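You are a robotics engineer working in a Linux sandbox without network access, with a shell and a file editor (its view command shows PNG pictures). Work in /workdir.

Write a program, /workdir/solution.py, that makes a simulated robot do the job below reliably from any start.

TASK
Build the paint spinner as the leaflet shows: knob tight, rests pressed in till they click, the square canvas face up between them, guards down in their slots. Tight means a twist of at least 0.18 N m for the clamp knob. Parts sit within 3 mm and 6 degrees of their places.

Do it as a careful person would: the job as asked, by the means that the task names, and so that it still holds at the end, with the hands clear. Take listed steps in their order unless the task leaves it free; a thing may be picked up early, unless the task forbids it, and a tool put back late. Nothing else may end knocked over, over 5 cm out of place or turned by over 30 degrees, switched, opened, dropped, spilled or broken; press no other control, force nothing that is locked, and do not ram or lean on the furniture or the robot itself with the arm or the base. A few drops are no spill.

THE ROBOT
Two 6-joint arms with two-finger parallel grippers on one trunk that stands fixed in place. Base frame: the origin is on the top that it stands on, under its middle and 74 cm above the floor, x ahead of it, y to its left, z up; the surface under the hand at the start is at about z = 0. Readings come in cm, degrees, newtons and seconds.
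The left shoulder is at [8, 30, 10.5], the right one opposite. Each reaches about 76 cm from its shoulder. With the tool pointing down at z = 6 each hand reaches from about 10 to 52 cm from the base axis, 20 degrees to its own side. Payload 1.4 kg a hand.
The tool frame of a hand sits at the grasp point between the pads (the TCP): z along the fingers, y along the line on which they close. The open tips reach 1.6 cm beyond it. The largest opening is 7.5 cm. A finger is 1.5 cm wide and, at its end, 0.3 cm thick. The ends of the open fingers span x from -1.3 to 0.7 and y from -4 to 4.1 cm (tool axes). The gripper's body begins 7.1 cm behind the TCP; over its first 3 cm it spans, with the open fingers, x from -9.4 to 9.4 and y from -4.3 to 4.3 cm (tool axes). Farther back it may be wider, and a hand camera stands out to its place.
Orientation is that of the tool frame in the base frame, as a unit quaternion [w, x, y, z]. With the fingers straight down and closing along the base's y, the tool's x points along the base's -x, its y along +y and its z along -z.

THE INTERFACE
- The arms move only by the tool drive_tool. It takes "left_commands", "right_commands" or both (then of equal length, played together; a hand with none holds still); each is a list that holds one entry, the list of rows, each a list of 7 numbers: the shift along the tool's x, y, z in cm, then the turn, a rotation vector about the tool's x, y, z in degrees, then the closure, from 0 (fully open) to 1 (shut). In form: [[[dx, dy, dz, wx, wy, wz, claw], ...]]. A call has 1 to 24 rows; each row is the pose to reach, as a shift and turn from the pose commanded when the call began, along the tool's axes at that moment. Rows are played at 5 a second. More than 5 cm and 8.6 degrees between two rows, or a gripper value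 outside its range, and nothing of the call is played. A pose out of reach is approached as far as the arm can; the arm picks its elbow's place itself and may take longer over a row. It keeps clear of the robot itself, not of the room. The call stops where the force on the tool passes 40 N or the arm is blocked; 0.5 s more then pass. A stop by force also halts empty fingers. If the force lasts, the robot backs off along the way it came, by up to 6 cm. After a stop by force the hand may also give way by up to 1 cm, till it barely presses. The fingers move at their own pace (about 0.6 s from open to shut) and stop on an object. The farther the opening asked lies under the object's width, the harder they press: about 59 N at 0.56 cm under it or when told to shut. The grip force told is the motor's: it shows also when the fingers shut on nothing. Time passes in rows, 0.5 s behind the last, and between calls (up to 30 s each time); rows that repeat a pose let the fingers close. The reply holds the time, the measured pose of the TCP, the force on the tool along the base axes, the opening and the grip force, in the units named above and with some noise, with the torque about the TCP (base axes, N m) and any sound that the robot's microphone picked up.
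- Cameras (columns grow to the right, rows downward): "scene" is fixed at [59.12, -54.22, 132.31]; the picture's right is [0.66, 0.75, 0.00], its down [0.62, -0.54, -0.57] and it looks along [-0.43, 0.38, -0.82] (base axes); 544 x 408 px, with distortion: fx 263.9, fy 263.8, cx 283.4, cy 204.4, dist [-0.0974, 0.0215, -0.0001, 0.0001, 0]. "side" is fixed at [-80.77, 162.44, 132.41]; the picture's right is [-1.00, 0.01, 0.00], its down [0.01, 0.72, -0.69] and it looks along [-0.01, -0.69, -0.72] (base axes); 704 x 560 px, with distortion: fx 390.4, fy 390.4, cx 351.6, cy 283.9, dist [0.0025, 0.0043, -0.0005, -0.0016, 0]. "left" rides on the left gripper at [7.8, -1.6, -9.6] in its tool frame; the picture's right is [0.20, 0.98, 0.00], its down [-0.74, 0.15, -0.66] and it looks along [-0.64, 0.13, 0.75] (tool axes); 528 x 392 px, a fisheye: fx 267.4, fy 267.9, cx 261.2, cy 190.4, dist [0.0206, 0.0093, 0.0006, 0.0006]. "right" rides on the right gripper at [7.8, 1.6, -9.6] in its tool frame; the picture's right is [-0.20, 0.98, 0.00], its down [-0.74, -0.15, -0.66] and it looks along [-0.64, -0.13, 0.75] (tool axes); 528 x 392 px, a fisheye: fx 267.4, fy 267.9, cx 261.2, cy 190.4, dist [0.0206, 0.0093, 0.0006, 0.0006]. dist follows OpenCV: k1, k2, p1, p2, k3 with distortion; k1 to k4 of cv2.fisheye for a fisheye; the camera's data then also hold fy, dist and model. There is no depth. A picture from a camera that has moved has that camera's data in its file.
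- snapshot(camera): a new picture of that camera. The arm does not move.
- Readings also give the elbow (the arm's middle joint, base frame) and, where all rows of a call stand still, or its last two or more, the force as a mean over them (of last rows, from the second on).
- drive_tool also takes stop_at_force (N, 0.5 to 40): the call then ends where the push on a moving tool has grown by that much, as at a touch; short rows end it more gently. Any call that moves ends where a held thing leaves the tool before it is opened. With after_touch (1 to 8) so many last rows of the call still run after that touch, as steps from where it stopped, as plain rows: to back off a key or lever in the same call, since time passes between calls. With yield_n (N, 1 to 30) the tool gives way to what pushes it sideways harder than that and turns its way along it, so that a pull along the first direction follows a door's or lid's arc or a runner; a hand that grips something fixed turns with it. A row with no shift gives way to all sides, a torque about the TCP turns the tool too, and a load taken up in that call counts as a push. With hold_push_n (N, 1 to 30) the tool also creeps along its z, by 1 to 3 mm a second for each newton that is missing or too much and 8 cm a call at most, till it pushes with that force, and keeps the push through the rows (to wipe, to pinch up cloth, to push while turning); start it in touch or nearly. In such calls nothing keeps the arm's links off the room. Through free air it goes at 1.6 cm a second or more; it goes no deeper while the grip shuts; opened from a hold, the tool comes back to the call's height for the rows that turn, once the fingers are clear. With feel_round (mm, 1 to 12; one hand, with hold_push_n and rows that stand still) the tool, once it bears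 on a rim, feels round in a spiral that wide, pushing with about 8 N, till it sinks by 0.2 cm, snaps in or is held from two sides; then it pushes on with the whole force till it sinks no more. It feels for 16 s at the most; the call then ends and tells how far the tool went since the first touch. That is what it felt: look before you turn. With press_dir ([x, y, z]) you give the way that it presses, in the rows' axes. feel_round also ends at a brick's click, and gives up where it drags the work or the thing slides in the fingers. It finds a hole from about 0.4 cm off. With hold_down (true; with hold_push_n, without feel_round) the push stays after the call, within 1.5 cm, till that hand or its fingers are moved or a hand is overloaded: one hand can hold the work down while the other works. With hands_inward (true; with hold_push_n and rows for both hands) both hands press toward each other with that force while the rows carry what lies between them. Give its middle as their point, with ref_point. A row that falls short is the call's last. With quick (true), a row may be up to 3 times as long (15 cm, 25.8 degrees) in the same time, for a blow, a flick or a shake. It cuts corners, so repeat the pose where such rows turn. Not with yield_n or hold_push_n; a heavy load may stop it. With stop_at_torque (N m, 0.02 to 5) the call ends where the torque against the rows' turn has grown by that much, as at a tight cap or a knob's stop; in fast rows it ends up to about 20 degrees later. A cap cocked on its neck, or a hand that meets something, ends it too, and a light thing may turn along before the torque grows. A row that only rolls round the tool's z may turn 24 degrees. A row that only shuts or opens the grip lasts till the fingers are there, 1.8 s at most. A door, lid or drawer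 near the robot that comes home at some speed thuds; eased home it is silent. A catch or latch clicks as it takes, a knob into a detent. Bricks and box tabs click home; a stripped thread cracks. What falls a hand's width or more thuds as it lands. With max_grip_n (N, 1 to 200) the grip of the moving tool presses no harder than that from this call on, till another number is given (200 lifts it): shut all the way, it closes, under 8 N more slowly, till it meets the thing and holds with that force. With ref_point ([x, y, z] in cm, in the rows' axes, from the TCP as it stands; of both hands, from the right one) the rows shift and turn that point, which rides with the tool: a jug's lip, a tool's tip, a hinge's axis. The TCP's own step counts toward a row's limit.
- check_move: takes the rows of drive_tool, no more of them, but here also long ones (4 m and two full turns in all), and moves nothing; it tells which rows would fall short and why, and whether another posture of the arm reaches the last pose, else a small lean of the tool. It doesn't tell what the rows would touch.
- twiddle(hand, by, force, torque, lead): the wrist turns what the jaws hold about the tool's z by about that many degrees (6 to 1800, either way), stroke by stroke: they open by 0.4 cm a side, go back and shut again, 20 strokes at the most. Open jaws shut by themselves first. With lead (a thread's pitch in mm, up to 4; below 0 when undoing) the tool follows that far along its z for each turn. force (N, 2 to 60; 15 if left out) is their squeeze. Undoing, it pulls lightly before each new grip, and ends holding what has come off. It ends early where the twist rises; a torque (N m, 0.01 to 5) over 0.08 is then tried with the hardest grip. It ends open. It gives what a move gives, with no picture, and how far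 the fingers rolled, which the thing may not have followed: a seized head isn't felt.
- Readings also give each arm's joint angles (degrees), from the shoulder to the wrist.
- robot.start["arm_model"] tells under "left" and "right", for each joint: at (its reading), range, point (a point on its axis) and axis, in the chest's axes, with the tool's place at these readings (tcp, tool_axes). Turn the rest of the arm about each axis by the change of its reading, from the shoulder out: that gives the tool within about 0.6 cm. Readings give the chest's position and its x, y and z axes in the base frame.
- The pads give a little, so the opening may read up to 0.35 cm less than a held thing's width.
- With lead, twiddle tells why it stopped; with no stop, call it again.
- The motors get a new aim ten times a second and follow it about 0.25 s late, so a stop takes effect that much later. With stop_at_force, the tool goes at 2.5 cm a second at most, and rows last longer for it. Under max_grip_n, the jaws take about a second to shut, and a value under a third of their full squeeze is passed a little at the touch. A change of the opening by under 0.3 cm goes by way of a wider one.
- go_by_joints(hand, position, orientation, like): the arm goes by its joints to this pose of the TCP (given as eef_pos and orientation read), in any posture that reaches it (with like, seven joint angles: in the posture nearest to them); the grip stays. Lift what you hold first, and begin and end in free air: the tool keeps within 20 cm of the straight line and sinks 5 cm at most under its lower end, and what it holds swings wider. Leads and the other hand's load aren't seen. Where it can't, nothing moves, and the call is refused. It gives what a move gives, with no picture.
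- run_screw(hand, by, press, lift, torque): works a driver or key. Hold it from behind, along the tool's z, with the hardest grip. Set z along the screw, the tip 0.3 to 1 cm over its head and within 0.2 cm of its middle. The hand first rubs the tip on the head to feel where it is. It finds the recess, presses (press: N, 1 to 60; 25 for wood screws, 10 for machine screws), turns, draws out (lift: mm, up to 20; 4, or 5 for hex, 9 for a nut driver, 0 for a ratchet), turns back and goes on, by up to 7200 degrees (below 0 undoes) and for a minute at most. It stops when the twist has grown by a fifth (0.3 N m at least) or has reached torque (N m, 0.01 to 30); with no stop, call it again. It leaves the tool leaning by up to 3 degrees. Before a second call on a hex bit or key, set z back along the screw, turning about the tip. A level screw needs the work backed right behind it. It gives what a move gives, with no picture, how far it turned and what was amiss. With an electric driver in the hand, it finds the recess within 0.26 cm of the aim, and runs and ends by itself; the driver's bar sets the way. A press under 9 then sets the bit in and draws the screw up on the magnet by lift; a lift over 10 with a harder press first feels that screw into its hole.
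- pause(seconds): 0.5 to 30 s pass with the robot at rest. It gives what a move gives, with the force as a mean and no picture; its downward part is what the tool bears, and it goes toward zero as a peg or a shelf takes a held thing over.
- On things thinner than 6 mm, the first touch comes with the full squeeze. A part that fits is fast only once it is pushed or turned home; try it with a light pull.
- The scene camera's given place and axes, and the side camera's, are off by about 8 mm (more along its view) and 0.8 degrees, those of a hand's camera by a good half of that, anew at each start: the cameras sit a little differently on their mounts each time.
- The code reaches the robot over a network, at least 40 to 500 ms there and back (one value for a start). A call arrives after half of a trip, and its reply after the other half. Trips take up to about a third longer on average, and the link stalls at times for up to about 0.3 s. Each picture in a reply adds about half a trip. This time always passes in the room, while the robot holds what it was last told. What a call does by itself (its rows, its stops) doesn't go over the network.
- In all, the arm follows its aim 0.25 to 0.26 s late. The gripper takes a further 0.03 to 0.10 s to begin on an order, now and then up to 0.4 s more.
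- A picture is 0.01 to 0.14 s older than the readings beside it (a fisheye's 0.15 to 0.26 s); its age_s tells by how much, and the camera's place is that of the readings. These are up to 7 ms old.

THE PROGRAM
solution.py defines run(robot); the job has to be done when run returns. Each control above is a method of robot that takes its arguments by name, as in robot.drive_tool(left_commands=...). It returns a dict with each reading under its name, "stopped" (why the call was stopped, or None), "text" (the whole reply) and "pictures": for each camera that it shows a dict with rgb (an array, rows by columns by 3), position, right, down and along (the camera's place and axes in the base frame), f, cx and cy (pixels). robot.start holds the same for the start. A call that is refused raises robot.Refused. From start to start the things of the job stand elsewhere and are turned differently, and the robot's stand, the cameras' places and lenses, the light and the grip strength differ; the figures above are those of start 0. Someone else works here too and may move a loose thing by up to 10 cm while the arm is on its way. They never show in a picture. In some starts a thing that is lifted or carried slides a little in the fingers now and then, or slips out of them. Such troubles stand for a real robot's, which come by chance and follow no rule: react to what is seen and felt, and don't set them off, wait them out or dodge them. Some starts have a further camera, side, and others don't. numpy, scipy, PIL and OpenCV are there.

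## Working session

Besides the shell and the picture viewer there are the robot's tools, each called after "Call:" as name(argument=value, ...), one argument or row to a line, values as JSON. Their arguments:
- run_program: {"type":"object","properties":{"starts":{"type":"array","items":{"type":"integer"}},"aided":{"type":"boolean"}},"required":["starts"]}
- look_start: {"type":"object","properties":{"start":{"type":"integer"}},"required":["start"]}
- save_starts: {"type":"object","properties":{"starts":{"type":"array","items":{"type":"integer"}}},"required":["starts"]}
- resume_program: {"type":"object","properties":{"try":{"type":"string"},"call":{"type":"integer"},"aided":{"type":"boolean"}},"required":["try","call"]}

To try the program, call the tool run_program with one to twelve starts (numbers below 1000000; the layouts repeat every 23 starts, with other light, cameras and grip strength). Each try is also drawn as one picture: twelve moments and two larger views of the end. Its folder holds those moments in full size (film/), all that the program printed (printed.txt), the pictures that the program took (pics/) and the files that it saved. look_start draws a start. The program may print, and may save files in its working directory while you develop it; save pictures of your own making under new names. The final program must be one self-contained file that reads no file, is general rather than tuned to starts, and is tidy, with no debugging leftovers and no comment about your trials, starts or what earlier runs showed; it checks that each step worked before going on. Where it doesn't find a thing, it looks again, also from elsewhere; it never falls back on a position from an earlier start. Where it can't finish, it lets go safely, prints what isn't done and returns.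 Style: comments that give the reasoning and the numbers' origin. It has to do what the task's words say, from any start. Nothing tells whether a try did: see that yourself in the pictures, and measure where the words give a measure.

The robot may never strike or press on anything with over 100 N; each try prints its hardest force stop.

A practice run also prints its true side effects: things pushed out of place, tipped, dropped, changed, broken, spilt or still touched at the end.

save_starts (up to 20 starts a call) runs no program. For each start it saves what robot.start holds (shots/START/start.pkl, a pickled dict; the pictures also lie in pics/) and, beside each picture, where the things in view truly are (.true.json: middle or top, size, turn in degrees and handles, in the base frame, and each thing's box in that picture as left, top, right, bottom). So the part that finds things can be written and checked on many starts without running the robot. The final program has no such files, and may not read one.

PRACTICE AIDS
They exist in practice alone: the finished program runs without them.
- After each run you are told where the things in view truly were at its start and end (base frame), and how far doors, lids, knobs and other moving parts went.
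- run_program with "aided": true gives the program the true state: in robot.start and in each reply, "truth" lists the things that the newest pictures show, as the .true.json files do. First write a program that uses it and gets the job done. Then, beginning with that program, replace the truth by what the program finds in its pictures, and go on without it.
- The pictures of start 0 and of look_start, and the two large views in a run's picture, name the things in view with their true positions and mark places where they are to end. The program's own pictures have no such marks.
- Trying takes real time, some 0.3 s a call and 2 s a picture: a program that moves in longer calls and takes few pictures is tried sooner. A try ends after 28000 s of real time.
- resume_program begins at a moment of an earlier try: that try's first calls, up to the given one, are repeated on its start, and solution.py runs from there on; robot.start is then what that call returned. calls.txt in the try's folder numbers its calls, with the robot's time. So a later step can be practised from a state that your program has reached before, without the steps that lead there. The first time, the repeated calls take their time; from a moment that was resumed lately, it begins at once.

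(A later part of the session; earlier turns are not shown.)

```bash
cd /workdir; cat dev/src/70_*.py | head -420
```

```text
# ---------------------------------------------------------------- building

class Builder(Hands):
    """The leaflet's steps."""

    def steps(self):
        bearing, spacer = BEARING.size[2], SPACER.size[2]
        on_pin = [("lower bearing", BEARING, SEAT_Z), ("spacer", SPACER, SEAT_Z + bearing),
                  ("upper bearing", BEARING, SEAT_Z + bearing + spacer), ("hub", HUB, HUB_Z)]
        return ([(name, functools.partial(self.plan_round, kind, z, PIN_TOP), self.insert) for name, kind, z in on_pin]
                + [("black arm", self.plan_black_arm, self.insert), ("orange arm", self.plan_orange_arm, self.insert),
                   # The knob slips 6 mm over the stud before its thread takes.
                   ("knob", functools.partial(self.plan_round, KNOB, STUD_TOP - 0.6, STUD_TOP), self.screw_on)]
                + [(f"rest {n}", self.plan_rest, self.press_in) for n in (1, 2, 3, 4)]
                + [("canvas", self.plan_canvas, self.lay_canvas)]
                + [(f"guard {n}", self.plan_guard, self.slot_in) for n in (1, 2, 3, 4)])

    def install(self, plan, finish):
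        """One step: takes a part, puts it in and looks whether it sits right. After a mishap it begins anew."""
        troubles, before = ["it does not stay in its place"], len(self.built(*KINDS))
        for _ in range(10):
            hold = None
            try:
                hold = plan()
                note('==', hold.thing.name, hold.arm.hand, hold.cost, hold.taking[:3, 2], hold.taking[:3, 3], hold.opening, hold.seat and rel(self, hold.goal))
                self.reach_for(hold)
                if not hold.seat:
                    self.drag(hold)
                    continue
                self.take(hold)
                self.carry(hold)
                (finish if hold.seat.is_final else self.set_down)(hold)
                self.let_go(hold)
                self.free_helper()
                if hold.seat.is_final:
                    self.confirm(hold)
            except Trouble as trouble:
                note('TROUBLE', repr(trouble))
                self.recover(hold, trouble)
                troubles.append(str(trouble))
                if not hold and troubles.count(str(trouble)) > 2:
                    break
            if len(self.built(*KINDS)) > before:
                return
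        raise Trouble(troubles[-1])

    def recover(self, hold, trouble):
        """Empties the hands, draws them back, and looks at what has become of the part."""
        self.free_helper()
        if not hold:
            return
        arm, is_lost = hold.arm, isinstance(trouble, Lost)
        if len(arm.load) and not is_lost:
            try:
                self.put_back(hold)
            except Trouble:
                is_lost = True
                with contextlib.suppress(Trouble):
                    self.check_grip(hold)
                    arm.straight(shift(-hold.pose[2, 3] * UP) @ arm.tool(arm.aim), 0.5, 1, stop_at_force=8)
        arm.load, last_held = NO_LOAD, arm.tool()[:3, 3]
        with contextlib.suppress(Trouble):
            arm.grip(min(hold.opening, arm.width + 1))
            arm.retreat(3.5)
            arm.retreat(0, 5)
        hold.thing.is_sure &= isinstance(trouble, OutOfReach)
        if is_lost:
            self.put(hold.thing, None)
            self.look_again(np.array([hold.source[:3, 3], last_held]))
        for thing in self.things:
            if thing.kind is hold.kind and norm(thing.pose[:3, 3] - hold.source[:3, 3]) < 1:
                thing.bad_grasps = hold.thing.bad_grasps + [hold.source @ hold.taking]

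    def confirm(self, hold):
        """A part counts as built in when the cameras find it in its place. If they don't at once, they look
        from elsewhere, and at last all round."""
        thing = hold.thing
        thing.is_built_in = True
        views = self.look_at_base(hold.arm)
        for _ in range(3):
            self.sight_cross(views, self.arms)
            home = thing.pose
            pose, score = self.fit_built(thing, home, views, self.arms)
            note('confirm', thing.name, score, rel(self, pose), tell(thing.kind))
            # The smaller a part, the less its outline tells of its tilt.
            if score > 0.25 and norm((pose - home)[:3, 3]) < 0.7 and tilt(pose) < 3 + 25 / thing.kind.size.max():
                return
            views = [self.anchored(view) for view in self.look_closely(thing, 2)]
        self.put(thing, None)
        self.look_again(np.array([thing.middle, hold.source[:3, 3]]))
        for found in self.loose(thing.kind):
            found.is_built_in = norm(found.middle - thing.middle) < 0.6

    def plan_way(self, thing, seat):
        """A hold that brings a thing into its seat or, where there is none, one that makes way for that."""
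        direct, drag = functools.partial(self.plan_hold, thing, seat), functools.partial(self.plan_drag, thing)
        move = functools.partial(self.plan_move, thing, seat.frame @ seat.places[seat.costs.argmin()])
        fair = (6 if thing.kind.is_round else 12) + 3 * thing.times_moved
        # How near to itself the robot goes is known to half a cm. Asking for too much only makes it stop short.
        for caution, plan, bearable in ((0.3, direct, fair), (-0.1, direct, fair), (0.3, move, fair + tilt(thing.pose) / 10),
                                        (0.3, drag, 9), (-0.2, drag, 12), (-0.5, direct, 99), (-0.5, move, 99), (-0.5, drag, 99)):
            self.left.caution = self.right.caution = caution
            hold = plan()
            if hold and hold.cost < bearable:
                thing.is_sure = plan is direct
                thing.times_moved += plan is not direct
                return hold
        raise Trouble(f"no hand can take the {thing.kind.name}")

    def room_for(self, thing, poses):
        """How far a thing would be from all others at each of these poses."""
        balls = thing.kind.balls()
        return (self.gap_at(place(poses, balls[:, :3]), thing, "bench", "tray") - balls[:, 3]).min(-1)

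    def plan_move(self, thing, like):
        """A hold that lays a thing on a free spot where it can be taken anew: an arm before the robot and turned
        `like` a given pose, a round part in the tray. The bench stops the hand from turning a part that lies on its
        side by more than 70 degrees, but let go at a slant of up to 30 it rights itself. Or else it is left lying,
        with its top toward the robot."""
        if thing.kind.is_round:
            slants = [slant for slant in (-110, -90, -30, -20, 0, 20, 30, 90, 110) if abs(slant) < tilt(thing.pose) + 12]
            spots = np.vstack([place(self.base, grid([-5, 5], [-5, 5], [TRAY_Z])), grid([22], [-12, -4, 4, 12], [0])])
            spot, yaw, slant = grid(range(len(spots)), range(0, 360, 30), slants).astype(int).T
            places = thing.kind.resting(spots[spot], yaw, slant)
            costs = np.abs(slant) / 18 + 1.5 * places[:, 0, 2] * (np.abs(slant) > 45) + (spot > 3)
        else:
            x, y, yaw = grid([17, 21, 25], range(-24, 13, 6), range(0, 360, 30)).T
            places = upright(np.c_[x, y, 0 * x], yaw)
            costs = np.abs(wrap(yaw - heading(like[:3, 0]), 180)) / 20
        gaps = self.room_for(thing, places)
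        seat = Seat(self, None, inverse(self.base) @ places[gaps > 1.4], 1, (costs + 3 * ramp(gaps, 4, 1.4))[gaps > 1.4], False)
        if len(seat.places):
            return self.plan_hold(thing, seat) or not thing.kind.pins and self.plan_hold(thing, seat, by_faces=True)

    def plan_drag(self, thing):
        """A hold without a seat, for a part that the fingers cannot get round: it is to be drawn 6 cm away from its
        neighbours and the robot's feet. One that lies on its side would roll, unless that is along its axis."""
        ways, draw = place(turn(2, np.arange(0, 360, 15)), [6, 0, 0]), self.rng.uniform
        gaps = self.room_for(thing, shift(ways * np.linspace(0.2, 1, 5)[:, None, None]) @ thing.pose)
        feet = cdist(thing.middle + ways, [arm.foot for arm in self.arms]).min(1)
        way = ways[(gaps.clip(max=2.5).mean(0) + 2 * gaps.min(0).clip(max=0.5) + feet.clip(max=14)
                    + 0.4 * np.abs(ways @ thing.pose[:3, 2])).argmax()]
        above = thing.middle + np.outer(np.arange(0, 5, 0.05), UP)
        tip = above[self.solids[thing.name].distance(above) < 0.5][-1]
        tools = shift(tip) @ hand_down(draw(-180, 180, 3000), draw(0, 55, 3000), draw(-180, 180, 3000)) @ shift(-1.5 * UP)
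        series = np.stack([tools, tools @ shift(-3 * UP), *(shift(step) @ tools for step in (0 * UP, way / 2, way, way + 3 * UP))], 1)
        costs = np.array([self.strain(arm, series, 0.1, [thing.name]) + 8 * (1 + tools[:, 2, 2]) for arm in self.arms])
        i, j = np.unravel_index(costs.argmin(), costs.shape)
        return Hold(self.arms[i], thing, thing.pose, [0] + [inverse(thing.pose) @ tools[j]] * 3, 0.1, way, None, None, costs[i, j])

    # Bearings, spacer, hub and arms

    def plan_round(self, kind, z, top):
        return self.plan_way(self.find(kind), Seat(self, None, shift(z * UP) @ symmetries(kind), top - z))

    def plan_black_arm(self):
        """It may lie at any turn, so one is chosen at which the orange arm is easy to lay across it."""
        black, orange = self.find(BLACK_ARM), self.find(ORANGE_ARM)
        places = upright(ARM_Z * UP, np.arange(0, 360, 15))
        holds = [self.plan_hold(orange, Seat(self, None, spot @ turn(2, [90, 270]), 2)) for spot in places[:12]]
        costs = [hold.cost if hold else 8 for hold in holds]
        return self.plan_way(black, Seat(self, None, places, STUD_TOP - ARM_Z, costs * 2))

    def plan_orange_arm(self):
        seat = Seat(self, self.built(BLACK_ARM)[0], upright(ARM_Z * UP, [90, 270]), STUD_TOP - ARM_Z - MOUTH[ORANGE_ARM])
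        return self.plan_way(self.find(ORANGE_ARM), seat)

    # The knob

    @staticmethod
    def can_turn_knob(arm, q):
        is_free = room_in_joints(q) > 3
        if is_free.any():
            is_free[is_free] = arm.clearance(q[is_free], 4.4, NO_LOAD, ("hub", "black", "orange", "knob", "other arm")) > 0.7
        return is_free

    def knob_stroke(self, arm, knob, holdings):
        """The longest clockwise turn of the knob that the arm can make with any of these grips, as tool poses."""
        tools = knob @ turn(2, np.arange(355, -180, -5))[None] @ holdings[:, None]
        q = arm.joints_for(tools)
        is_free = self.can_turn_knob(arm, q)
        strokes = [(i, first, min(first + 34, run.stop)) for i, row in enumerate(is_free)
                   for (run,) in ndimage.find_objects(ndimage.label(row)[0]) for first in range(run.start, run.stop)]
        i, first, last = max(strokes, key=lambda s: s[2] - s[1] - np.ptp(q[s[0], s[1]:s[2], :5], axis=0).sum() / 40
                             - np.abs(q[s[0], s[1]:s[2], 5]).max() / 40)
        return tools[i, first:last]

    def block_cross(self, arm, sweep):
        """The hub spins freely, so the free hand's shut fingers go down between two arms of the cross.
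        It leans far out, to stay clear of the other arm in all the postures of `sweep`."""
        draw, count = self.rng.uniform, 4000
        around = draw(-180, 180, count)
        tips = place(self.base @ turn(2, around), [7, 0, ARM_Z - 0.1])
        inward = heading(self.base[:3, 3] - tips)
        tools = shift(tips) @ hand_down(draw(-180, 180, count), draw(30, 75, count), inward + draw(-50, 50, count)) @ shift(-1.5 * UP)
        series = np.stack([tools, tools @ shift(-2 * UP), tools @ shift(-5 * UP)], 1)
        q = arm.joints_for(series)
        good = np.flatnonzero(room_in_joints(q).min(1) > 3)[:400]
        gaps = arm.clearance(q[good], 0.1, ignore=["other arm"]).min(1)
        good, gaps = good[gaps > 0.6], gaps[gaps > 0.6]
        if not len(good):
            raise Trouble("the free hand cannot reach the cross")
        own, own_radii = arm.balls(q[good][:, ::2], 0.1)
        apart = np.min([arm.other.gap_to(own, own_radii, posture) for posture in sweep], (0, 2))
        best = (np.minimum(gaps, 1.5) + np.minimum(apart, 3) - np.abs(q[good, 0] - arm.q).max(1) / 300).argmax()
        note('block', len(good), gaps[best], apart[best], q[good[best], 0])
        arm.travel(q[good[best], 2], 0.1)
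        arm.is_busy = True
        arm.straight(tools[good[best]], 1.2, 2)

    def free_helper(self):
        """The hand that has kept the cross still lets go of it."""
        for arm in self.arms:
            if arm.is_busy:
                arm.is_busy = False
                if arm.width > 1:
                    arm.ease()
                    arm.grip(4.2)
                arm.retreat(4.5)

    def screw_on(self, hold):
        """Runs the knob down its 6.4 turns, stroke by stroke, and then twists it tight. Until it clamps the arms,
        only the friction of a 12 N push (8 mm too deep) keeps the hub from turning along."""
        self.insert(hold)
        arm, knob = hold.arm, upright(hold.pose[:3, 3])
        first = knob @ turn(2, -np.arange(0, 170, 5)) @ inverse(knob) @ arm.tool(arm.aim)
        first = first[:max(2, np.minimum.accumulate(self.can_turn_knob(arm, arm.joints_for(first))).sum())]
        stroke = self.knob_stroke(arm, knob, side_grasps(KNOB, range(-12, 37, 6))[1])
        note('stroke', len(first), len(stroke), stroke[0][:3, 2], arm.joints_for(stroke[[0, -1]]))
        self.block_cross(arm.other, arm.joints_for(np.vstack([first[::3], stroke[::3], stroke[-1:]])))
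        arm.load, turned, is_down = NO_LOAD, 0, False
        while turned < 4500:
            tools = shift(-min(PITCH * turned / 360, 0.8) * UP) @ (stroke if turned else first)
            if turned:
                self.regrip_knob(arm, tools)
            rows = arm.joints_for(shift(-0.8 * UP) @ tools)
            turned += 5 * (len(tools) - 1)
            if is_down:
                # Friction puts the torque reading out by 0.1 N m, and part of the twist is lost under
                # the knob, so it is taken to 0.4 N m for the 0.18 that are asked.
                for row in rows[1:]:
                    arm.follow([row], 1, 0)
                    note(' twist', sense(arm), tell(KNOB, BLACK_ARM, HUB))
                    if abs(arm.torque[2]) > 0.4:
                        return arm.ease()
            else:
                # Near the end the strokes are slower, so that the stop does not come too late.
                stride = 3 if turned < 1900 else 2
                is_down = arm.follow(np.vstack([rows[1::stride], rows[-1]]), 0, 0, stop_at_torque=0.15, quick=True)
            note(' turned', turned, arm.tool()[2, 3], sense(arm), tell(KNOB, BLACK_ARM, HUB))
        raise Trouble("the knob does not come tight")

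    def regrip_knob(self, arm, tools):
        """Takes the push off, opens, rolls back along a stroke and shuts again."""
        if arm.is_adrift:
            arm.ease()
            arm.grip(4.4)
            arm.retreat(2.5)
        else:
            arm.follow([arm.joints_for(shift(0.8 * UP) @ arm.tool(arm.aim))] * 3, 0, [0, 0, 4.4])
        back = arm.joints_for(tools[::-1])
        back = back[np.abs(back[:, 5] - arm.aim[5]).argmin():]
        rows = np.vstack([back[1::3], back[-1], back[-1], back[-1]])
        arm.follow(rows, 0, np.r_[np.full(len(rows) - 1, 4.4), 0], quick=True, max_grip_n=30)

    def turn_cross(self, angle):
        """Turns the finished cross by its knob."""
        if not angle:
            return
        holdings = (symmetries(KNOB)[:, None] @ side_grasps(KNOB, range(-12, 37, 6))[1]).reshape(-1, 1, 4, 4)
        arc = turn(2, np.linspace(0, angle, int(abs(angle) / 7) + 3))
        back = shift(-3 * UP)

        def knob():
            return upright([*self.built(ORANGE_ARM)[0].pose[:2, 3], KNOB_Z])

        costs = []
        for arm in self.arms:
            start, end = knob() @ holdings, knob() @ arc[-1] @ holdings
            costs.append(self.strain(arm, np.hstack([start, start @ back]), 4.8)
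                         + self.strain(arm, np.hstack([knob() @ arc[::4] @ holdings, end, end @ back]), 4.8,
                                       ("black", "orange", "rest")))
        i, j = np.unravel_index(np.argmin(costs), np.shape(costs))
        if np.isinf(costs[i][j]):
            if abs(angle) < 30:
                raise Trouble("no hand can turn the cross")
            return self.turn_cross(angle / 2) or self.turn_cross(angle / 2)
        arm = self.arms[i]
        self.grip_cross(arm, lambda: knob() @ holdings[j, 0], 15)
        arm.follow(arm.paced(arm.joints_for(knob() @ arc @ holdings[j, 0]), 2), 1)
        self.spin(angle)
        self.free_helper()

    def grip_cross(self, arm, tool, force):
        """Grips the cross at the pose that the function `tool` gives, after a last look at how it stands."""
        arm.travel(arm.joints_for(tool() @ shift(-3 * UP)), 4.8, 3, [arm.joints_for(tool())])
        arm.accept_position()
        planned = tool()
        self.sight_cross(self.look_at_base(arm), self.arms)
        if norm((tool() - planned)[:3, 3]) > 1.5:
            raise Trouble("the cross does not stand as it did")
        arm.is_busy = True
        arm.straight(tool(), 0.7, 2)
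        arm.settle(tool(), UP, 0.12, 2)
        if not 2.2 < arm.grip(0, force) < 3.4:
            raise Trouble(f"the fingers shut to {arm.width} cm on the cross")
        note('cross gripped', arm.hand, sense(arm), tell(ORANGE_ARM))

    # The rests

    def has_rest(self, pose):
        return any(norm(rest.pose[:3, 3] - pose[:3, 3]) < 2 for rest in self.built(REST))

    def steadying(self, number):
        """Tool poses that grip the cross at its hole of this number: by the rest there, or by the arm's end."""
        hole = self.holes()[number][2]
        sides = upright((0.1 if self.has_rest(hole) else -1.4) * UP, [[0], [180]])
        return (hole @ sides @ side_grasps(REST, range(-36, 49, 6))[1]).reshape(-1, 4, 4)

    def plan_rest(self):
        """The cross spins at a touch, and the hub tips by 15 degrees on its bearings if one end is pushed down.
        So the cross is turned till one hand can hold the end opposite a free hole for the other."""
        rest, options, tried = self.find(REST), [], []
        for angle in range(-180, 180, 15):
            self.spin(angle)
            for helper, (number, (_, _, hole)) in itertools.product(self.arms, enumerate(self.holes())):
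                away = hole[:3, 0] @ unit(hole[:3, 3] - helper.foot)
                if away > 0.2 and not self.has_rest(hole):
                    tools = self.steadying(number ^ 1)[:, None]
                    costs = self.strain(helper, tools @ shift(np.outer([0, -1.5, -3], UP)), 4.8) + 3 * tools[:, 0, 2, 2]
                    cost = costs.min() - 2 * away + bool(angle) + abs(angle) / 200 + norm(rest.middle - helper.other.foot) / 8
                    options.append((cost, angle, number, costs.argmin(), helper))
            self.spin(-angle)
        for cost, angle, number, grasp, helper in sorted(options, key=lambda option: option[0]):
            if cost + 0.5 >= min([np.inf] + [option[0] for option in tried]):
                break
            self.spin(angle)
            present, helper.q, helper.is_busy = helper.q, helper.joints_for(self.steadying(number ^ 1)[grasp]), True
            hold = self.plan_hold(rest, self.rest_seat(number), [helper.other])
            helper.q, helper.is_busy = present, False
            self.spin(-angle)
            if hold:
                tried.append((cost + hold.cost, angle, number, grasp, hold))
        if not tried:
            raise Trouble("no hand can bring a rest to the cross")
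        cost, angle, number, grasp, hold = min(tried, key=lambda option: option[0])
        note('steady', len(tried), cost, angle, number, grasp)
        self.turn_cross(angle)
        self.grip_cross(hold.arm.other, lambda: self.steadying(number ^ 1)[grasp], 50)
        return self.plan_hold(rest, hold.seat, [hold.arm]) or hold

    def rest_seat(self, number):
        carrier, end, _ = self.holes()[number]
        return Seat(self, carrier, turn(2, end) @ shift([HOLE_AT, 0, KNOB_Z]) @ symmetries(REST), -MOUTH[REST])

    def bear_down(self, force):
        """Both hands push straight down with this force, at the same time."""
        rows = {}
        for arm in self.arms:
            goal = arm.aim + arm.droop + arm.pushing(-force * UP)
            rows.update(arm.rows(np.linspace(arm.command, goal, 5)[[1, 2, 3, 4, 4, 4]], [0] * 6))
        reply = self.robot.drive_tool(**rows)
        for arm in self.arms:
            arm.take_readings(reply)
            if reply["stopped"]:
                arm.forget_command()
        note('bear', force, *[(sense(arm), (arm.tool() - arm.tool(arm.aim))[:3, 3]) for arm in self.arms], tell(ORANGE_ARM, REST))

    def press_in(self, hold):
        """Feels the peg into its hole and presses till it clicks, while the other hand balances the cross."""
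        arm = hold.arm
        arm.heard_click = False
        for _ in range(5):
            self.hover(hold)
            self.slide(hold, hold.seat.depth - 0.1)
            self.bear_down(7)
            is_in = arm.heard_click or self.feel(hold) or hold.height < 0.5
            for force in (13, 19, 25) if is_in else ():
                self.bear_down(force)
                if arm.heard_click:
                    break
            self.bear_down(0)
            if arm.heard_click:
                return arm.ease()
            self.slide(hold, hold.seat.depth + 2.5, 0.7)
            arm.accept_position()
        raise Trouble("the rest does not click")

    # Canvas and guards

    def plan_canvas(self):
        """The canvas is held by an edge with a nearly level hand, so the cross is turned to suit that hand."""
        canvas, options = self.find(CANVAS), []
        seat = Seat(self, self.built(ORANGE_ARM)[0], shift(CANVAS_Z * UP) @ symmetries(CANVAS), 1.2)
        for angle in range(-40, 50, 10):
            self.spin(angle)
            hold = self.plan_hold(canvas, seat)
            options.append((hold.cost + 0.3 * bool(angle) if hold else np.inf, angle))
            self.spin(-angle)
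        note('canvas', options)
        self.turn_cross(min(options)[1])
        hold = self.plan_hold(canvas, seat)
        if not hold:
            raise Trouble("no hand can take the canvas")
        return hold

    def lay_canvas(self, hold):
        """The far edge goes down between the pins first. Then the hand sinks as it opens, and the canvas lies flat."""
        arm = hold.arm
        self.hover(hold)
        self.slide(hold, -0.15)
        raised = place(hold.pose, hold.holding[:3, 3])[2] - hold.holding[2, 3] - CANVAS_Z
        arm.grip(hold.width + 0.5)
        arm.straight(shift(-max(raised, 0.05) * UP) @ arm.tool(arm.aim), 0.25, 1)

    def plan_guard(self):
        """The wrists' stops leave few ways into the far slots, and guards in the stand or in other slots bar some.
        So the whole series of moves is searched, best first. A guard may go on from one slot to another,
        by another grip or the other hand."""
```

```bash
cd /workdir; cat dev/src/70_*.py | sed -n '420,520p'; echo -------; sed -n '108,200p' dev/src/60_*.py
```

```text
        by another grip or the other hand."""
        self.find(GUARD)
        guards = [thing for thing in self.things if thing.kind is GUARD]
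        slots = turn(2, [0, 90, 180, 270]) @ upright([SLOT_AT, 0, TRAY_Z], 90)
        places = np.array([*self.base @ slots, *(guard.pose for guard in guards)])
        start = tuple(int(np.argmax(norm((places - guard.pose)[:, :3, 3]) < 1.5)) for guard in guards)

        def arrange(state):
            for guard, number in zip(guards, state):
                guard.is_built_in = number < 4
                self.put(guard, places[number])

        queue, seen, first = [(0, start, None)], set(), None
        while queue:
            cost, state, first = heapq.heappop(queue)
            if max(state) < 4:
                break
            if frozenset(state) not in seen:
                seen.add(frozenset(state))
                arrange(state)
                for i, slot in itertools.product(range(len(guards)), set(range(4)) - set(state)):
                    then = state[:i] + (slot,) + state[i + 1:]
                    seat = Seat(self, None, slots[slot] @ symmetries(GUARD), POST_TOP - TRAY_Z)
                    hold = frozenset(then) not in seen and self.plan_hold(guards[i], seat)
                    if hold:
                        heapq.heappush(queue, (cost + hold.cost + (3 if state[i] < 4 else -5), then, first or hold))
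        arrange(start)
        note('guards', start, state, len(seen))
        if not first:
            raise Trouble("no hand can bring a guard to a free slot")
        return first

    @staticmethod
    def has_followed(hold, slack):
        """Whether both lower corners of a guard have gone down with the command. If one has not, the guard
        is circled on it. The wrist takes up half of those 9 mm, at under 3 N, which leaves the base standing."""
        arm, corners = hold.arm, place(hold.in_tool, grid([-10.8, 10.8], [0], [0]))
        tool, radii = arm.tool(arm.aim), np.r_[np.linspace(0.3, 0.9, 17), 0.4, 0]

        def lag():
            note(' lag', place(arm.tool() - tool, corners)[:, 2], sense(arm), tell(GUARD))
            return place(arm.tool() - tool, corners)[:, 2].max()

        if lag() > slack:
            circles = place(turn(2, 45 * np.arange(len(radii))), [1, 0, 0]) * radii[:, None]
            arm.follow(arm.joints_for(shift(circles) @ tool), 1)
        return lag() < slack

    def slot_in(self, hold):
        """Lowers a guard by stages. If one end bore on its post, a long push would not end by force:
        the wrist would give way and the guard would swing down between the posts."""
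        arm, depth = hold.arm, hold.seat.depth
        for attempt in range(6):
            self.hover(hold, 0.55)
            for deep in (0.6, 1.4, 3, depth - 0.2):
                if deep < 2:
                    self.slide(hold, depth - deep)
                else:
                    self.aim(hold)
                    if tilt(hold.pose) > 3.5:
                        break
                    arm.straight(hold.tool_at(depth - deep), 0.5, 2)
                if not self.has_followed(hold, 0.25 + 0.1 * deep):
                    break
            else:
                return self.set_down(hold)
            arm.straight(shift((deep + 2) * UP) @ arm.tool(arm.aim), 0.7, 2)
            arm.accept_position()
            self.post_watcher(hold, attempt % 2)
        raise Trouble("the guard does not go into its slots")


def run(robot):
    builder = Builder(robot)
    steps = builder.steps()
    try:
        builder.survey()
        while steps:
            builder.install(*steps[0][1:])
            checkpoint('done ' + steps[0][0], builder)
            steps.pop(0)
    except (Trouble, robot.Refused) as trouble:
        print(f"Stopped: {trouble}. Not done: {', '.join(name for name, *_ in steps)}.")
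    for arm in sorted(builder.arms, key=lambda arm: -arm.tool()[2, 3]):
        try:
            arm.park()
        except (Trouble, robot.Refused) as trouble:
            print(f"The {arm.hand} arm is not parked: {trouble}.")
-------
    @property
    def height(self):
        return place(self.pose, self.mouth)[2] - place(self.goal, self.mouth)[2]

    def tool_at(self, height):
        return shift(height * UP) @ self.goal @ inverse(self.in_tool)


class Hands(Bench):
    """Takes parts up, carries them and brings them over their places."""

    def strain(self, arm, tools, opening, ignore=()):
        """What speaks against each series of tool poses: joints near their stops, things near the
        hand. At a series' first pose the fingertips may just touch the ground."""
        q = arm.joints_for(tools)
        # A straight arm has no reach to spare for corrections, so the elbow's stop is taken to be at 25 degrees.
        room = np.minimum(room_in_joints(q), np.nan_to_num(q[..., 2] - 25)).min(-1)
        costs, good = np.full(room.shape, np.inf), np.flatnonzero(room > 2)
        for first in range(0, len(good), 200):
            some = good[first:first + 200]
            gaps = arm.clearance(q.reshape(room.size, -1, 6)[some], opening, NO_LOAD, ["clutter", *ignore],
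                                 None if arm.other.is_busy else arm.other.parked)
            at_first, later = gaps[:, 0], gaps[:, 1:].min(1)
            costs.flat[some] = np.where(np.minimum(at_first + 0.15, later) > 0.05,
                                        3 * ramp(later, 0.7, 0) ** 2 + 4 * ramp(at_first, 0.05, -0.1), np.inf)
        return costs + 2 * ramp(room, 9, 2) ** 2 + (np.nan_to_num(q[..., 0, 4:] / [80, 200]) ** 2).sum(-1)

    def gap_at(self, points, thing, *ignore):
        """How far points are from all but one thing."""
        return np.min([solid.distance(points) for name, solid in self.solids.items()
                       if not name.startswith((thing.name, "clutter", *ignore))], 0)

    def way_out(self, thing):
        """The shift that frees a part: straight up, or aslant from under an overhang."""
        if thing.kind is GUARD:
            return (POST_TOP if thing.is_built_in else 5) * UP
        balls, lift = thing.kind.balls(), 3.0
        ways = np.array([UP] + [hand_down(0, 180 - slant, yaw)[:3, 2] for slant, yaw in grid([30, 55], range(0, 360, 30))])
        points = place(thing.pose, balls[:, :3]) + ways[:, None, None] * lift * np.array([0.55, 0.8, 1])[:, None, None]
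        gaps = (self.gap_at(points, thing, "stand") - balls[:, 3]).min((1, 2))
        return lift * ways[0 if gaps[0] > 0.35 else gaps.argmax()]

    def plan_hold(self, thing, seat, arms=None, by_faces=False):
        """The best way to take a thing so that the same hand can lower it into its seat, or None."""
        kind, best, back = thing.kind, None, shift(-APPROACH.get(thing.kind, 3.0) / 2 * UP)
        width, taking, holding, leaving, costs = all_grasps(thing, by_faces)
        sources, way_out = thing.pose @ symmetries(kind), self.way_out(thing)
        if kind.reversible and tilt(thing.pose) > 60:
            sources = np.vstack([sources, kind.turned_over(sources)])
        for arm in arms or (self.right, self.left):
            at = seat.frame @ seat.places[:, None] @ leaving
            series = [at, shift(0.6 * UP) @ at, at @ back @ back, shift((seat.depth + 2.5) * UP) @ at]
            placing = self.strain(arm, np.stack(series, 2), width + 1, [thing.name]) + seat.costs[:, None]
            # The right hand does the work where it can, so that the left one is free to watch.
            later = placing.min(0) + (costs if seat.is_final else 0.15 * costs.clip(max=12)) + (arm is self.left and kind is not GUARD)
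            usable = np.flatnonzero(later < min(later.min() + 9, best.cost if best else np.inf))
            for spare, cost in ((2.2, 0), (1.1, 0.6), (0.6, 2)) if len(usable) else ():
                if best and best.cost < later.min() + cost:
                    break
                at = sources[:, None] @ taking[usable]
                series = [at, shift(0.6 * UP * (kind is not CANVAS)) @ at, at @ back, at @ back @ back]
                total = self.strain(arm, np.stack(series, 2), width + spare) + later[usable] + cost
                for tool in thing.bad_grasps:
                    total += 5 * ramp(norm((at - tool)[..., :3, :3]).max(-1), 0.7, 0.2)
                top, eyes = place(thing.pose, 2 * kind.middle), (at @ arm.mount())[..., :3, 3]
                total += 2 * np.any([solid.hides(top, eyes) for solid in self.screens(thing.name)], 0)
                good = np.isfinite(total)
                # A finger's side may brush a neighbour, but its tip must not come down on one.
                tips = place(at[good], grid([-0.7, 0.55], np.array([-1, 1]) * (width + spare + 0.7) / 2, [1.5]))
                total[good] += 12 * ramp(self.gap_at(tips + 0.6 * UP, thing).min(-1), 0.65, 0.1) ** 2
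                lifted = shift(np.outer([0, 0.2, 0.6, 1], way_out)) @ at[good][:, None]
                total[good] += 0.5 * self.strain(arm, lifted, width - 0.3, [thing.name])
                i, j = np.unravel_index(total.argmin(), total.shape)
                if total[i, j] < (best.cost if best else np.inf):
                    k = usable[j]
                    best = Hold(arm, thing, sources[i], (width, taking[k], holding[k], leaving[k]), width + spare, way_out,
                                seat, seat.places[placing[:, k].argmin()], total[i, j])
        return best

    def sight_loose(self, hold, reach):
        """Where the part lies as this hand's camera sees it, which cancels the errors of the hand's pose.
        One that something hides is taken to lie where it was last seen."""
        kind, view, screens = close_up(hold.kind), hold.arm.look(), self.screens(hold.thing.name)
        traced = trace(kind, hold.source, view, 1, screens)
        if traced is None or traced[-1] < 0.25 * kind.is_round:
            return
        slant = 0.02 if tilt(hold.source) < 5 else 2
        spread = [0.5, 0.5, 0.15 if slant < 1 else 0.5, slant + (kind is GUARD_FACE), slant, 0.01 if kind.is_round else 3]
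        starts = np.vstack([around(hold.source, reach)] + [along(hold.source, 0.6)] * (kind is GUARD_FACE))
        pose, score = best_of(kind, starts, [view], spread, screens, 0.62 if kind is GUARD_FACE else 0.8)
        # One picture tells little of the distance, so the part is slid along the line of sight to its known height.
        sight = place(pose, kind.middle) - view.eye
        if slant > 1:
```

```bash
cd /workdir; cat dev/src/20_*.py
```

```text
# ------------------------------------------------------------------ an arm

# What is wrong with an arm's readings, as one vector: six joint offsets, a shift of each
# link (the first moves the whole arm) and the shift and turn of the camera on its mount.
# The spreads follow the task's figures: 2 to 6 degrees at the hand, 4 mm at the camera.
OFFSETS, LINK_ERRORS, MOUNT_ERROR = slice(0, 6), slice(6, 24), slice(24, 30)
ERROR_SPREAD = np.r_[0.4, 0.4, 0.6, 3, 2.5, 3, 0.9, 0.9, 0.25, [0.12] * 15, 0.45, 0.3, 0.45, [0.3] * 3]
# How far each joint trails its command by friction, in the direction that it last went.
FRICTION = np.array([0.1, 0.18, 0.15, 0.42, 0.45, 0.45])
# How far each joint gives way, in degrees to the N m, from its readings while the hand pushes.
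GIVE = np.array([0.25, 0.26, 0.25, 2.1, 2.1, 2.1])
FULL_OPEN = 7.5
NO_LOAD = np.zeros((0, 4))
# The scene camera's mast stands on a round foot between the shoulders and leans back.
MAST = [Solid(shift(5 * UP), [5.5, 5.5, 5], True),
        Solid.spanning([-3.5, -3.5, 0], [3.5, 3.5, 90], shift(5 * UP) @ turn(1, -18))]


def camera_mount(hand):
    """The hand camera in the tool frame, as the task gives it (right, down, along)."""
    s = SIDE[hand]
    pose = shift([7.82, -1.62 * s, -9.6])
    axes = [[0.2029 * s, -0.7388, -0.6427], [0.9792, 0.153 * s, 0.1332 * s], [0, -0.6564, 0.7544]]
    pose[:3, :3] = Rotation.from_matrix(axes).as_matrix()
    return pose


class Arm:
    """Moves one arm by true poses: its readings are corrected by `errors`."""

    def __init__(self, robot, hand, solids):
        self.robot, self.hand, self.solids = robot, hand, solids
        self.other, self.parked, self.coarse, self.caution = None, None, [None], 0.0
        self.errors = np.zeros(len(ERROR_SPREAD))
        self.colour_cast = np.zeros(2)
        self.foot = LINKS[0] * [1, 0, 0] + [0, SHOULDER_Y * SIDE[hand], 0]
        self.load = NO_LOAD
        self.is_busy = self.is_adrift = self.heard_click = False
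        self.opening = FULL_OPEN
        self.take_readings(robot.start)
        self.read_mount = inverse(chain(hand, self.q)[-1]) @ pose_of_picture(robot.start["pictures"][hand])
        self.command = self.aim = self.q
        self.last_way = np.zeros(6)
        self.droop = np.zeros(6)

    # Readings and model

    def take_readings(self, reply):
        self.reply = reply
        a, s = reply[self.hand + "_joint angles"], -SIDE[self.hand]
        rough = np.array([s * a[0], a[1], a[3], a[4], s * (a[5] - 90), s * a[6]])
        # The angles come rounded to 0.1 degree; the finer position makes up for that.
        tip = np.array(reply[self.hand + "_eef_pos"])
        self.q = solve(lambda q: np.r_[(q - rough) / 0.03, (chain(self.hand, q)[-1][:3, 3] - tip) / 0.01],
                       rough, 1)[0]
        self.width = reply[self.hand + "_grip_width"]
        self.force = np.array(reply.get(self.hand + "_mean force", reply[self.hand + "_wrist_force"]))
        self.torque = np.array(reply[self.hand + "_wrist_torque"])
        self.heard_click |= "snap" in reply["text"] or "click" in reply["text"]

    def frames(self, q, errors=None):
        e = self.errors if errors is None else errors
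        return chain(self.hand, q + e[OFFSETS] + sag(q), e[LINK_ERRORS].reshape(6, 3))

    def tool(self, q=None):
        return self.frames(self.q if q is None else q)[-1]

    def mount(self, errors=None):
        return camera_mount(self.hand) @ twist((self.errors if errors is None else errors)[MOUNT_ERROR])

    def joints_for(self, pose):
        """The readings at which the tool truly has this pose."""
        back = shift(-self.errors[LINK_ERRORS][:3])
        wanted = joints_of(self.hand, back @ pose)
        q = wanted - self.errors[OFFSETS] - sag(wanted)
        return q + wanted - joints_of(self.hand, back @ self.tool(q))

    @property
    def down(self):
        """Straight down, in the axes of the next call's rows."""
        return (-chain(self.hand, self.command)[-1][2, :3]).tolist()

    def jacobian(self, q, point=(0, 0, 0)):
        """How a point of the tool moves, in cm for a degree of each joint."""
        here = place(self.tool(q), np.array(point))
        return (place(self.tool(q + 0.01 * np.eye(6)), np.array(point)) - here).T / 0.01

    # Keeping clear

    def balls(self, q, opening=None, load=None, as_read=False):
        """Centres and radii of balls that cover upper arm and forearm (12), the fifth joint's motor,
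        which stands out 10 cm in front of the wrist (2), then hand and load."""
        f = chain(self.hand, q) if as_read else self.frames(q)
        held = np.vstack([hand_balls(self.hand, max(self.width, self.opening) if opening is None else opening),
                          self.load if load is None else load])
        upper = np.outer(np.linspace(0.2, 1, 5), LINKS[2])
        fore = np.c_[np.linspace(0, 24.5, 7), np.zeros(7), np.full(7, 6.0)]
        motor = np.array([[4, 0, -3.5], [7.3, 0, -7.4]])
        centres = np.concatenate([place(f[1], upper), place(f[2], fore), place(f[3], motor), place(f[6], held[:, :3])], -2)
        return centres, np.r_[4, 3.6, 3.6, 4.2, 5.5, 5.2, 4.6, 3.6, 3.4, 3.4, 3.8, 4.6, 4, 4.4, held[:, 3]]

    def trunk(self, q):
        """Foot, shoulder, its motor and upper arm as boxes, fitted to where the robot keeps clear of itself."""
        f = chain(self.hand, q)
        return [Solid(shift(self.foot), [1.65, 9.1, 4.3]), Solid(f[0] @ shift([-1.5, 0, -2.5]), [3.9, 2.2, 6.5]),
                Solid(f[1], [2.8, 2.7, 2.8]), Solid(f[1] @ shift(13 * UP), [2.4, 1.5, 15])]

    def leeway(self, q, opening, other_q):
        """How far the hand is from where the robot, going by its readings, refuses to come nearer to
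        itself. Against the robot's own shapes the large balls are 1 cm too large."""
        centres, radii = self.balls(q, opening, NO_LOAD, as_read=True)
        centres, radii = centres[..., 11:, :], (radii - (radii > 1.4))[11:]
        middle = centres.reshape(-1, 3).mean(0)
        extent = norm(centres - middle).max() + 10
        kept_off = [(solid, margin) for solids, margin in ((self.other.trunk(other_q), 2.7), (MAST, 1.8))
                    for solid in solids if solid.distance(middle) < extent] + [(solid, 2.2) for solid in self.trunk(q)]
        return np.min([(solid.distance(centres) - radii).min(-1) - margin for solid, margin in kept_off], 0) - self.caution

    def clearance(self, q, opening=None, load=None, ignore=(), other_q=None):
        """The least distance to the room, the parts and the robot, with the other arm at `other_q` or where it is."""
        is_in_reach, q = room_in_joints(q) > 0.7, np.nan_to_num(q)
        other_q = self.other.q if other_q is None else other_q
        centres, radii = self.balls(q, opening, load)
        gaps = self.leeway(q, opening, other_q)
        middle = centres[..., 12:, :].reshape(-1, 3).mean(0)
        extent = (norm(centres - middle) + radii)[centres[..., 2] - radii < 20].max(initial=0)
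        for name, solid in self.solids.items():
            is_near = solid.half.max() > 15 or solid.distance(middle) < extent + 5
            if is_near and not name.startswith(tuple(ignore)):
                gaps = np.minimum(gaps, (solid.distance(centres) - radii).min(-1))
        if "other arm" not in ignore:
            gaps = np.minimum(gaps, self.other.gap_to(centres, radii, other_q))
        # With the wrist over the shoulder's axis, the robot may swing the whole arm round.
        wrist = place(turn(2, -q[..., 0]), chain(self.hand, q)[5][..., None, :3, 3] - self.foot)
        return np.where(is_in_reach & (wrist[..., 0, 0] > 10), gaps, -99)

    def gap_to(self, centres, radii, q=None):
        """The distance from this arm, taken as fewer and larger balls, to the other arm's balls."""
        q = self.q if q is None else q
        if self.coarse[0] is not q:
            own, sizes = self.balls(q)
            kept = []
            for i in np.argsort(-sizes):
                if np.all(norm(own[i] - own[kept]) + sizes[i] > np.maximum(sizes[kept], 1.0) + 0.5):
                    kept.append(i)
            self.coarse = q, own[kept], np.maximum(sizes[kept], 1.0) + 0.5
        _, own, sizes = self.coarse
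        gaps = cdist(centres.reshape(-1, 3), own) - sizes
        return (gaps.min(1).reshape(centres.shape[:-1]) - radii).min(-1)

    def hides(self, eye, points):
        """Whether this arm is in the way between the other hand's camera and each point."""
        centres, radii = self.balls(self.q, self.width, NO_LOAD)
        offsets = centres - eye
        ahead, away = unit(points - eye) @ np.swapaxes(offsets, -1, -2), norm(offsets)[..., None, :]
        along = np.clip(ahead, 0, norm(points - eye)[..., None] - 0.3)
        return (away ** 2 - 2 * along * ahead + along ** 2 < (radii + 0.3) ** 2).any(-1) & (away.min(-1) > 3)

    def find_way(self, goal, opening, margin, attempts=70):
        """Corners of a free way in joint space, from two trees grown toward each other, or None.
        Close to either end the way may be as near to things as that end is."""
        ends = np.array([self.aim, goal])
        end_tips = self.tool(ends)[:, :3, 3]
        end_gaps = np.array([self.clearance(np.clip(self.aim, Q_MIN + 1, Q_MAX - 1)) - 0.4,
                             self.clearance(goal, opening) - 0.15])

        def free(a, b):
            q = np.clip(np.linspace(a, b, int(np.abs(b - a).max() / 2.5) + 3), Q_MIN + 1, Q_MAX - 1)
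            away = norm(self.tool(q)[:, None, :3, 3] - end_tips)
            gaps = self.clearance(q)
            if opening is not None:
                gaps = np.where(away[:, 0] < away[:, 1], gaps, self.clearance(q, opening))
            return np.all(gaps >= np.minimum(margin, (end_gaps + 0.2 * away).min(1)))

        rng = np.random.default_rng(attempts)
        trees = [[[ends[0]]], [[ends[1]]]]
        if free(*ends):
            return list(ends)
        for attempt in range(attempts):
            via = ends[0] + rng.uniform(-0.1, 1.1) * (ends[1] - ends[0])
            via += rng.normal([0, -8, -4, -10, 0, 0], np.array([5, 8, 8, 12, 10, 15]) * (1 + attempt % 100 / 20))
            if attempt % 4 == 3:
                via = ends[attempt // 4 % 2] + rng.normal([0, -2, -3, -2, 0, 0], 4)
            via = np.clip(via, Q_MIN + 2, Q_MAX - 2)
            found = []
            for tree in trees:
                nearest = min(tree, key=lambda branch: norm(branch[-1] - via))
                for branch in [tree[0]] + [nearest] * (nearest is not tree[0]):
                    if free(branch[-1], via):
                        tree.append(branch + [via])
                        found.append(branch)
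                        break
            if len(found) == 2:
                return found[0] + [via] + found[1][::-1]
        return None

    # Moving

    def send(self, commands, openings=None, **options):
        """Plays joint commands as rows. Returns whether a stop that `options` ask for ended them."""
        openings = np.broadcast_to(self.opening if openings is None else openings, len(commands))
        path = np.vstack([self.command, np.clip(commands, Q_MIN + 0.1, Q_MAX - 0.1)])
        counts = np.ceil(self.rows_needed(path, 4.7, 8.2) / (3 if "quick" in options else 1) + 1e-9).astype(int)
        commands = np.vstack([np.linspace(a, b, count + 1)[1:] for a, b, count in zip(path, path[1:], counts)])
        openings = np.repeat(openings, counts)
        # Twenty rows of 8 degrees stay under the half turn that a rotation vector can hold.
        for first in range(0, len(commands), 20):
            part = commands[first:first + 20]
            self.take_readings(self.robot.drive_tool(**self.rows(part, openings[first:first + 20]), **options))
            stopped = self.reply["stopped"]
            if stopped:
                self.forget_command()
                if "left the tool" in stopped:
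                    raise Lost(stopped)
                if not options.keys() & {"stop_at_force", "stop_at_torque", "feel_round"}:
                    raise Trouble(stopped)
                return True
            if "out of reach" in self.reply["text"]:
                self.forget_command()
                if "would meet" in self.reply["text"]:
                    self.back_off()
                    raise OutOfReach(f"the {self.hand} arm would meet the robot")
                # A command that only lies a little beyond a joint's stop does no harm.
                if np.abs(commands[-1] - self.q).max() > 6:
                    raise OutOfReach(f"the {self.hand} arm falls short of a pose")
        return False

    def back_off(self):
        """At the limit that the robot keeps to itself it refuses most moves, so the hand steps right away from it."""
        q = self.joints_for(shift(unit(grid([-1, 0, 1], [-1, 0, 1], [0.3, 1]))) @ self.tool())
        step = q[(self.leeway(np.nan_to_num(q), None, self.other.q) + 0.5 * self.clearance(q)).argmax()] - self.q
        self.take_readings(self.robot.drive_tool(**self.rows(self.command + np.outer([1, 1], np.nan_to_num(step)), [self.opening] * 2)))
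        self.forget_command()

    def rows(self, commands, openings):
        """Joint commands as an argument for drive_tool. The last one becomes the present command."""
        poses = inverse(chain(self.hand, self.command)[-1]) @ chain(self.hand, commands)[-1]
        claws = np.clip(1 - np.array(openings) / FULL_OPEN, 0, 1)
        self.command, self.opening = commands[-1], float(openings[-1])
        return {self.hand + "_commands": [[[*untwist(pose).tolist(), float(claw)] for pose, claw in zip(poses, claws)]]}

    def rows_needed(self, path, step, angle):
        """For each leg of a path, how many rows of `step` cm and `angle` degrees it is long."""
        poses = chain(self.hand, path)[-1]
        moves = inverse(poses[:-1]) @ poses[1:]
        angles = np.degrees(Rotation.from_matrix(moves[:, :3, :3]).magnitude())
        return np.maximum(norm(moves[:, :3, 3]) / step, angles / angle)

    def forget_command(self):
        """After a stop the robot's command is known only roughly: from the readings and what the hand bears."""
        self.aim, self.last_way, self.droop, self.is_adrift = self.q, np.zeros(6), np.zeros(6), True
        self.command = self.q + self.pushing(-self.force)

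    def pushing(self, force):
        """What to add to the joints' commands for the fingertips to push with this force."""
        return GIVE * np.degrees(force @ self.jacobian(self.aim, UP)) / 100

    def follow(self, path, rest=0, openings=None, **options):
        """Goes through joint angles, leading each joint by its friction so that it keeps up."""
        commands = []
        for q in path:
            self.last_way = np.clip(self.last_way + (q - self.aim) / 0.08, -1, 1)
            self.aim = q
            commands.append(q + self.droop + FRICTION * self.last_way)
        return self.send(np.array(commands + commands[-1:] * rest), openings, **options)

    def paced(self, path, step):
        """Rows along a finely sampled path, at most `step` cm or 7 degrees each, eased at both ends."""
        rows = np.maximum(self.rows_needed(path, step, min(6.8, 4 * step)), np.abs(np.diff(path, axis=0)).max(1) / 10)
        done = np.r_[0, np.cumsum(rows + 1e-9)]
        pace = np.r_[0.35, 0.7, np.ones(max(0, int(np.ceil(done[-1] - 2)))), 0.65, 0.3]
        at = np.cumsum(pace) / pace.sum() * done[-1]
        return np.stack([np.interp(at, done, joint) for joint in path.T], -1)

    def travel(self, goal, opening=None, rest=0, then=(), requests=2):
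        """Goes to joint angles by a free way. The other arm is asked to fold up if it is near
        them or near the postures to follow, or if no roomy way works at once."""
        if self.is_adrift:
            self.accept_position()
        if self.other.gap_to(*self.balls(np.array([goal, *then]))).min() < 3:
            self.other.park(requests - 1)
        for margin, attempts in ((2.5, 60), (2.5, 70), (1.2, 150), (0.4, 400)):
            way = self.find_way(goal, opening, margin, attempts)
            try:
                if way:
                    return self.pass_along(way, opening, rest)
            except OutOfReach:
                self.accept_position()
                self.caution += 0.4
            self.other.park(requests - 1)
        raise OutOfReach(f"there is no free way for the {self.hand} arm")

    def pass_along(self, way, opening, rest):
        """Slower with a load, so that it keeps its seat. The fingers go to their new opening where they have most room."""
        rows = self.paced(np.vstack([np.linspace(a, b, 30) for a, b in zip(way, way[1:])]), 2.8 if len(self.load) else 4.0)
        if opening is not None:
            room = self.clearance(rows, tuple(np.linspace(self.width, opening, 5).round(1))).clip(max=2)
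            room = ndimage.minimum_filter1d(room, 4, origin=-2)
            opening = np.where(np.arange(len(rows) + rest) < room.argmax(), self.opening, opening)
        self.follow(rows, rest, opening)

    def park(self, requests=1):
        """Folds the arm up, unless it holds something."""
        if requests >= 0 and not self.is_busy and not len(self.load) and np.abs(self.aim - self.parked).max() > 3:
            self.travel(self.parked, requests=requests)

    def straight(self, pose, step=1.0, rest=0, opening=None, **options):
        """Takes the tool to a pose along a line."""
        start = self.tool(self.aim)
        path = self.joints_for(np.array([between(start, pose, s) for s in np.linspace(0, 1, 13)]))
        if room_in_joints(path).min() < -3:
            raise Trouble(f"a straight move leaves the {self.hand} arm's reach")
        return self.follow(self.paced(path, step), rest, opening, **options)

    def settle(self, pose, point=(0, 0, 0), within=0.06, rounds=4):
        """Brings a point of the tool over where it would be at `pose`, going by the readings.
        The three big joints stick and jump on small steps, so the wrist does the last 4 mm."""
        point = np.array(point, float)
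        for _ in range(rounds):
            miss = place(pose, point) - place(self.tool(), point)
            if norm(miss[:2]) < within and abs(miss[2]) < 0.3:
                break
            jac, step = self.jacobian(self.q, point), np.zeros(6)
            if norm(miss[:2]) > 0.4 or abs(miss[2]) > 0.3:
                step[:3] = np.linalg.solve(jac[:, :3], miss)
            else:
                use = jac[:2, 3:5]
                step[3:5] = np.linalg.solve(use.T @ use + 0.004 * np.eye(2), use.T @ miss[:2])
                step[np.abs(step) * norm(jac[:2].T) < 0.03] = 0
            self.accept_position()
            self.follow(np.linspace(self.q, self.q + step, 4)[1:], 2)
        self.accept_position()

    def accept_position(self):
        """In free air, puts what the arm is off its aim down to droop, which later moves make up for.
        After a stop it is put down to the command instead, since only friction parts that from the readings."""
        if self.is_adrift:
            self.command, self.droop, self.is_adrift = self.q + FRICTION * self.last_way, np.zeros(6), False
        else:
            self.droop = np.clip(self.droop + self.aim - self.q, -4, 4)
        self.aim = self.q

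    def ease(self):
        """Takes the push off the hand, so that it does not jump when the fingers open."""
        self.aim, self.last_way = self.q, np.zeros(6)
        self.follow([self.q], 1)

    def retreat(self, distance, rise=0.0):
        """Draws the hand back along its fingers, and upward, as far as reach and room allow."""
        shares = np.linspace(0, 1, 9)[:, None] * UP
        tools = shift(rise * shares) @ self.tool(self.aim) @ shift(-distance * shares)
        gaps = self.clearance(self.joints_for(tools), self.opening)
        gaps -= min(gaps[0], 0.3)
        last = np.flatnonzero((gaps >= 0) & (np.minimum.accumulate(gaps) > -0.6))[-1]
        if last:
            self.straight(tools[last], 0.8, 2)
        self.accept_position()

    def grip(self, opening, force=200):
        self.send(np.array([self.command] * 2), opening, max_grip_n=force)
        return self.width

    def look(self):
        """A picture from this hand. It is 0.2 s old, about the age of the last readings, so its
        joint angles are taken as the mean of those and the ones that come with it."""
        picture = self.robot.snapshot(camera=self.hand)["pictures"][self.hand]
        q = joints_of(self.hand, pose_of_picture(picture) @ inverse(self.read_mount))
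        return self.view_of(picture, (q + self.q) / 2 if np.abs(q - self.q).max() < 0.5 else q)

    def view_of(self, picture, q):
        return View(picture, self, q)
```

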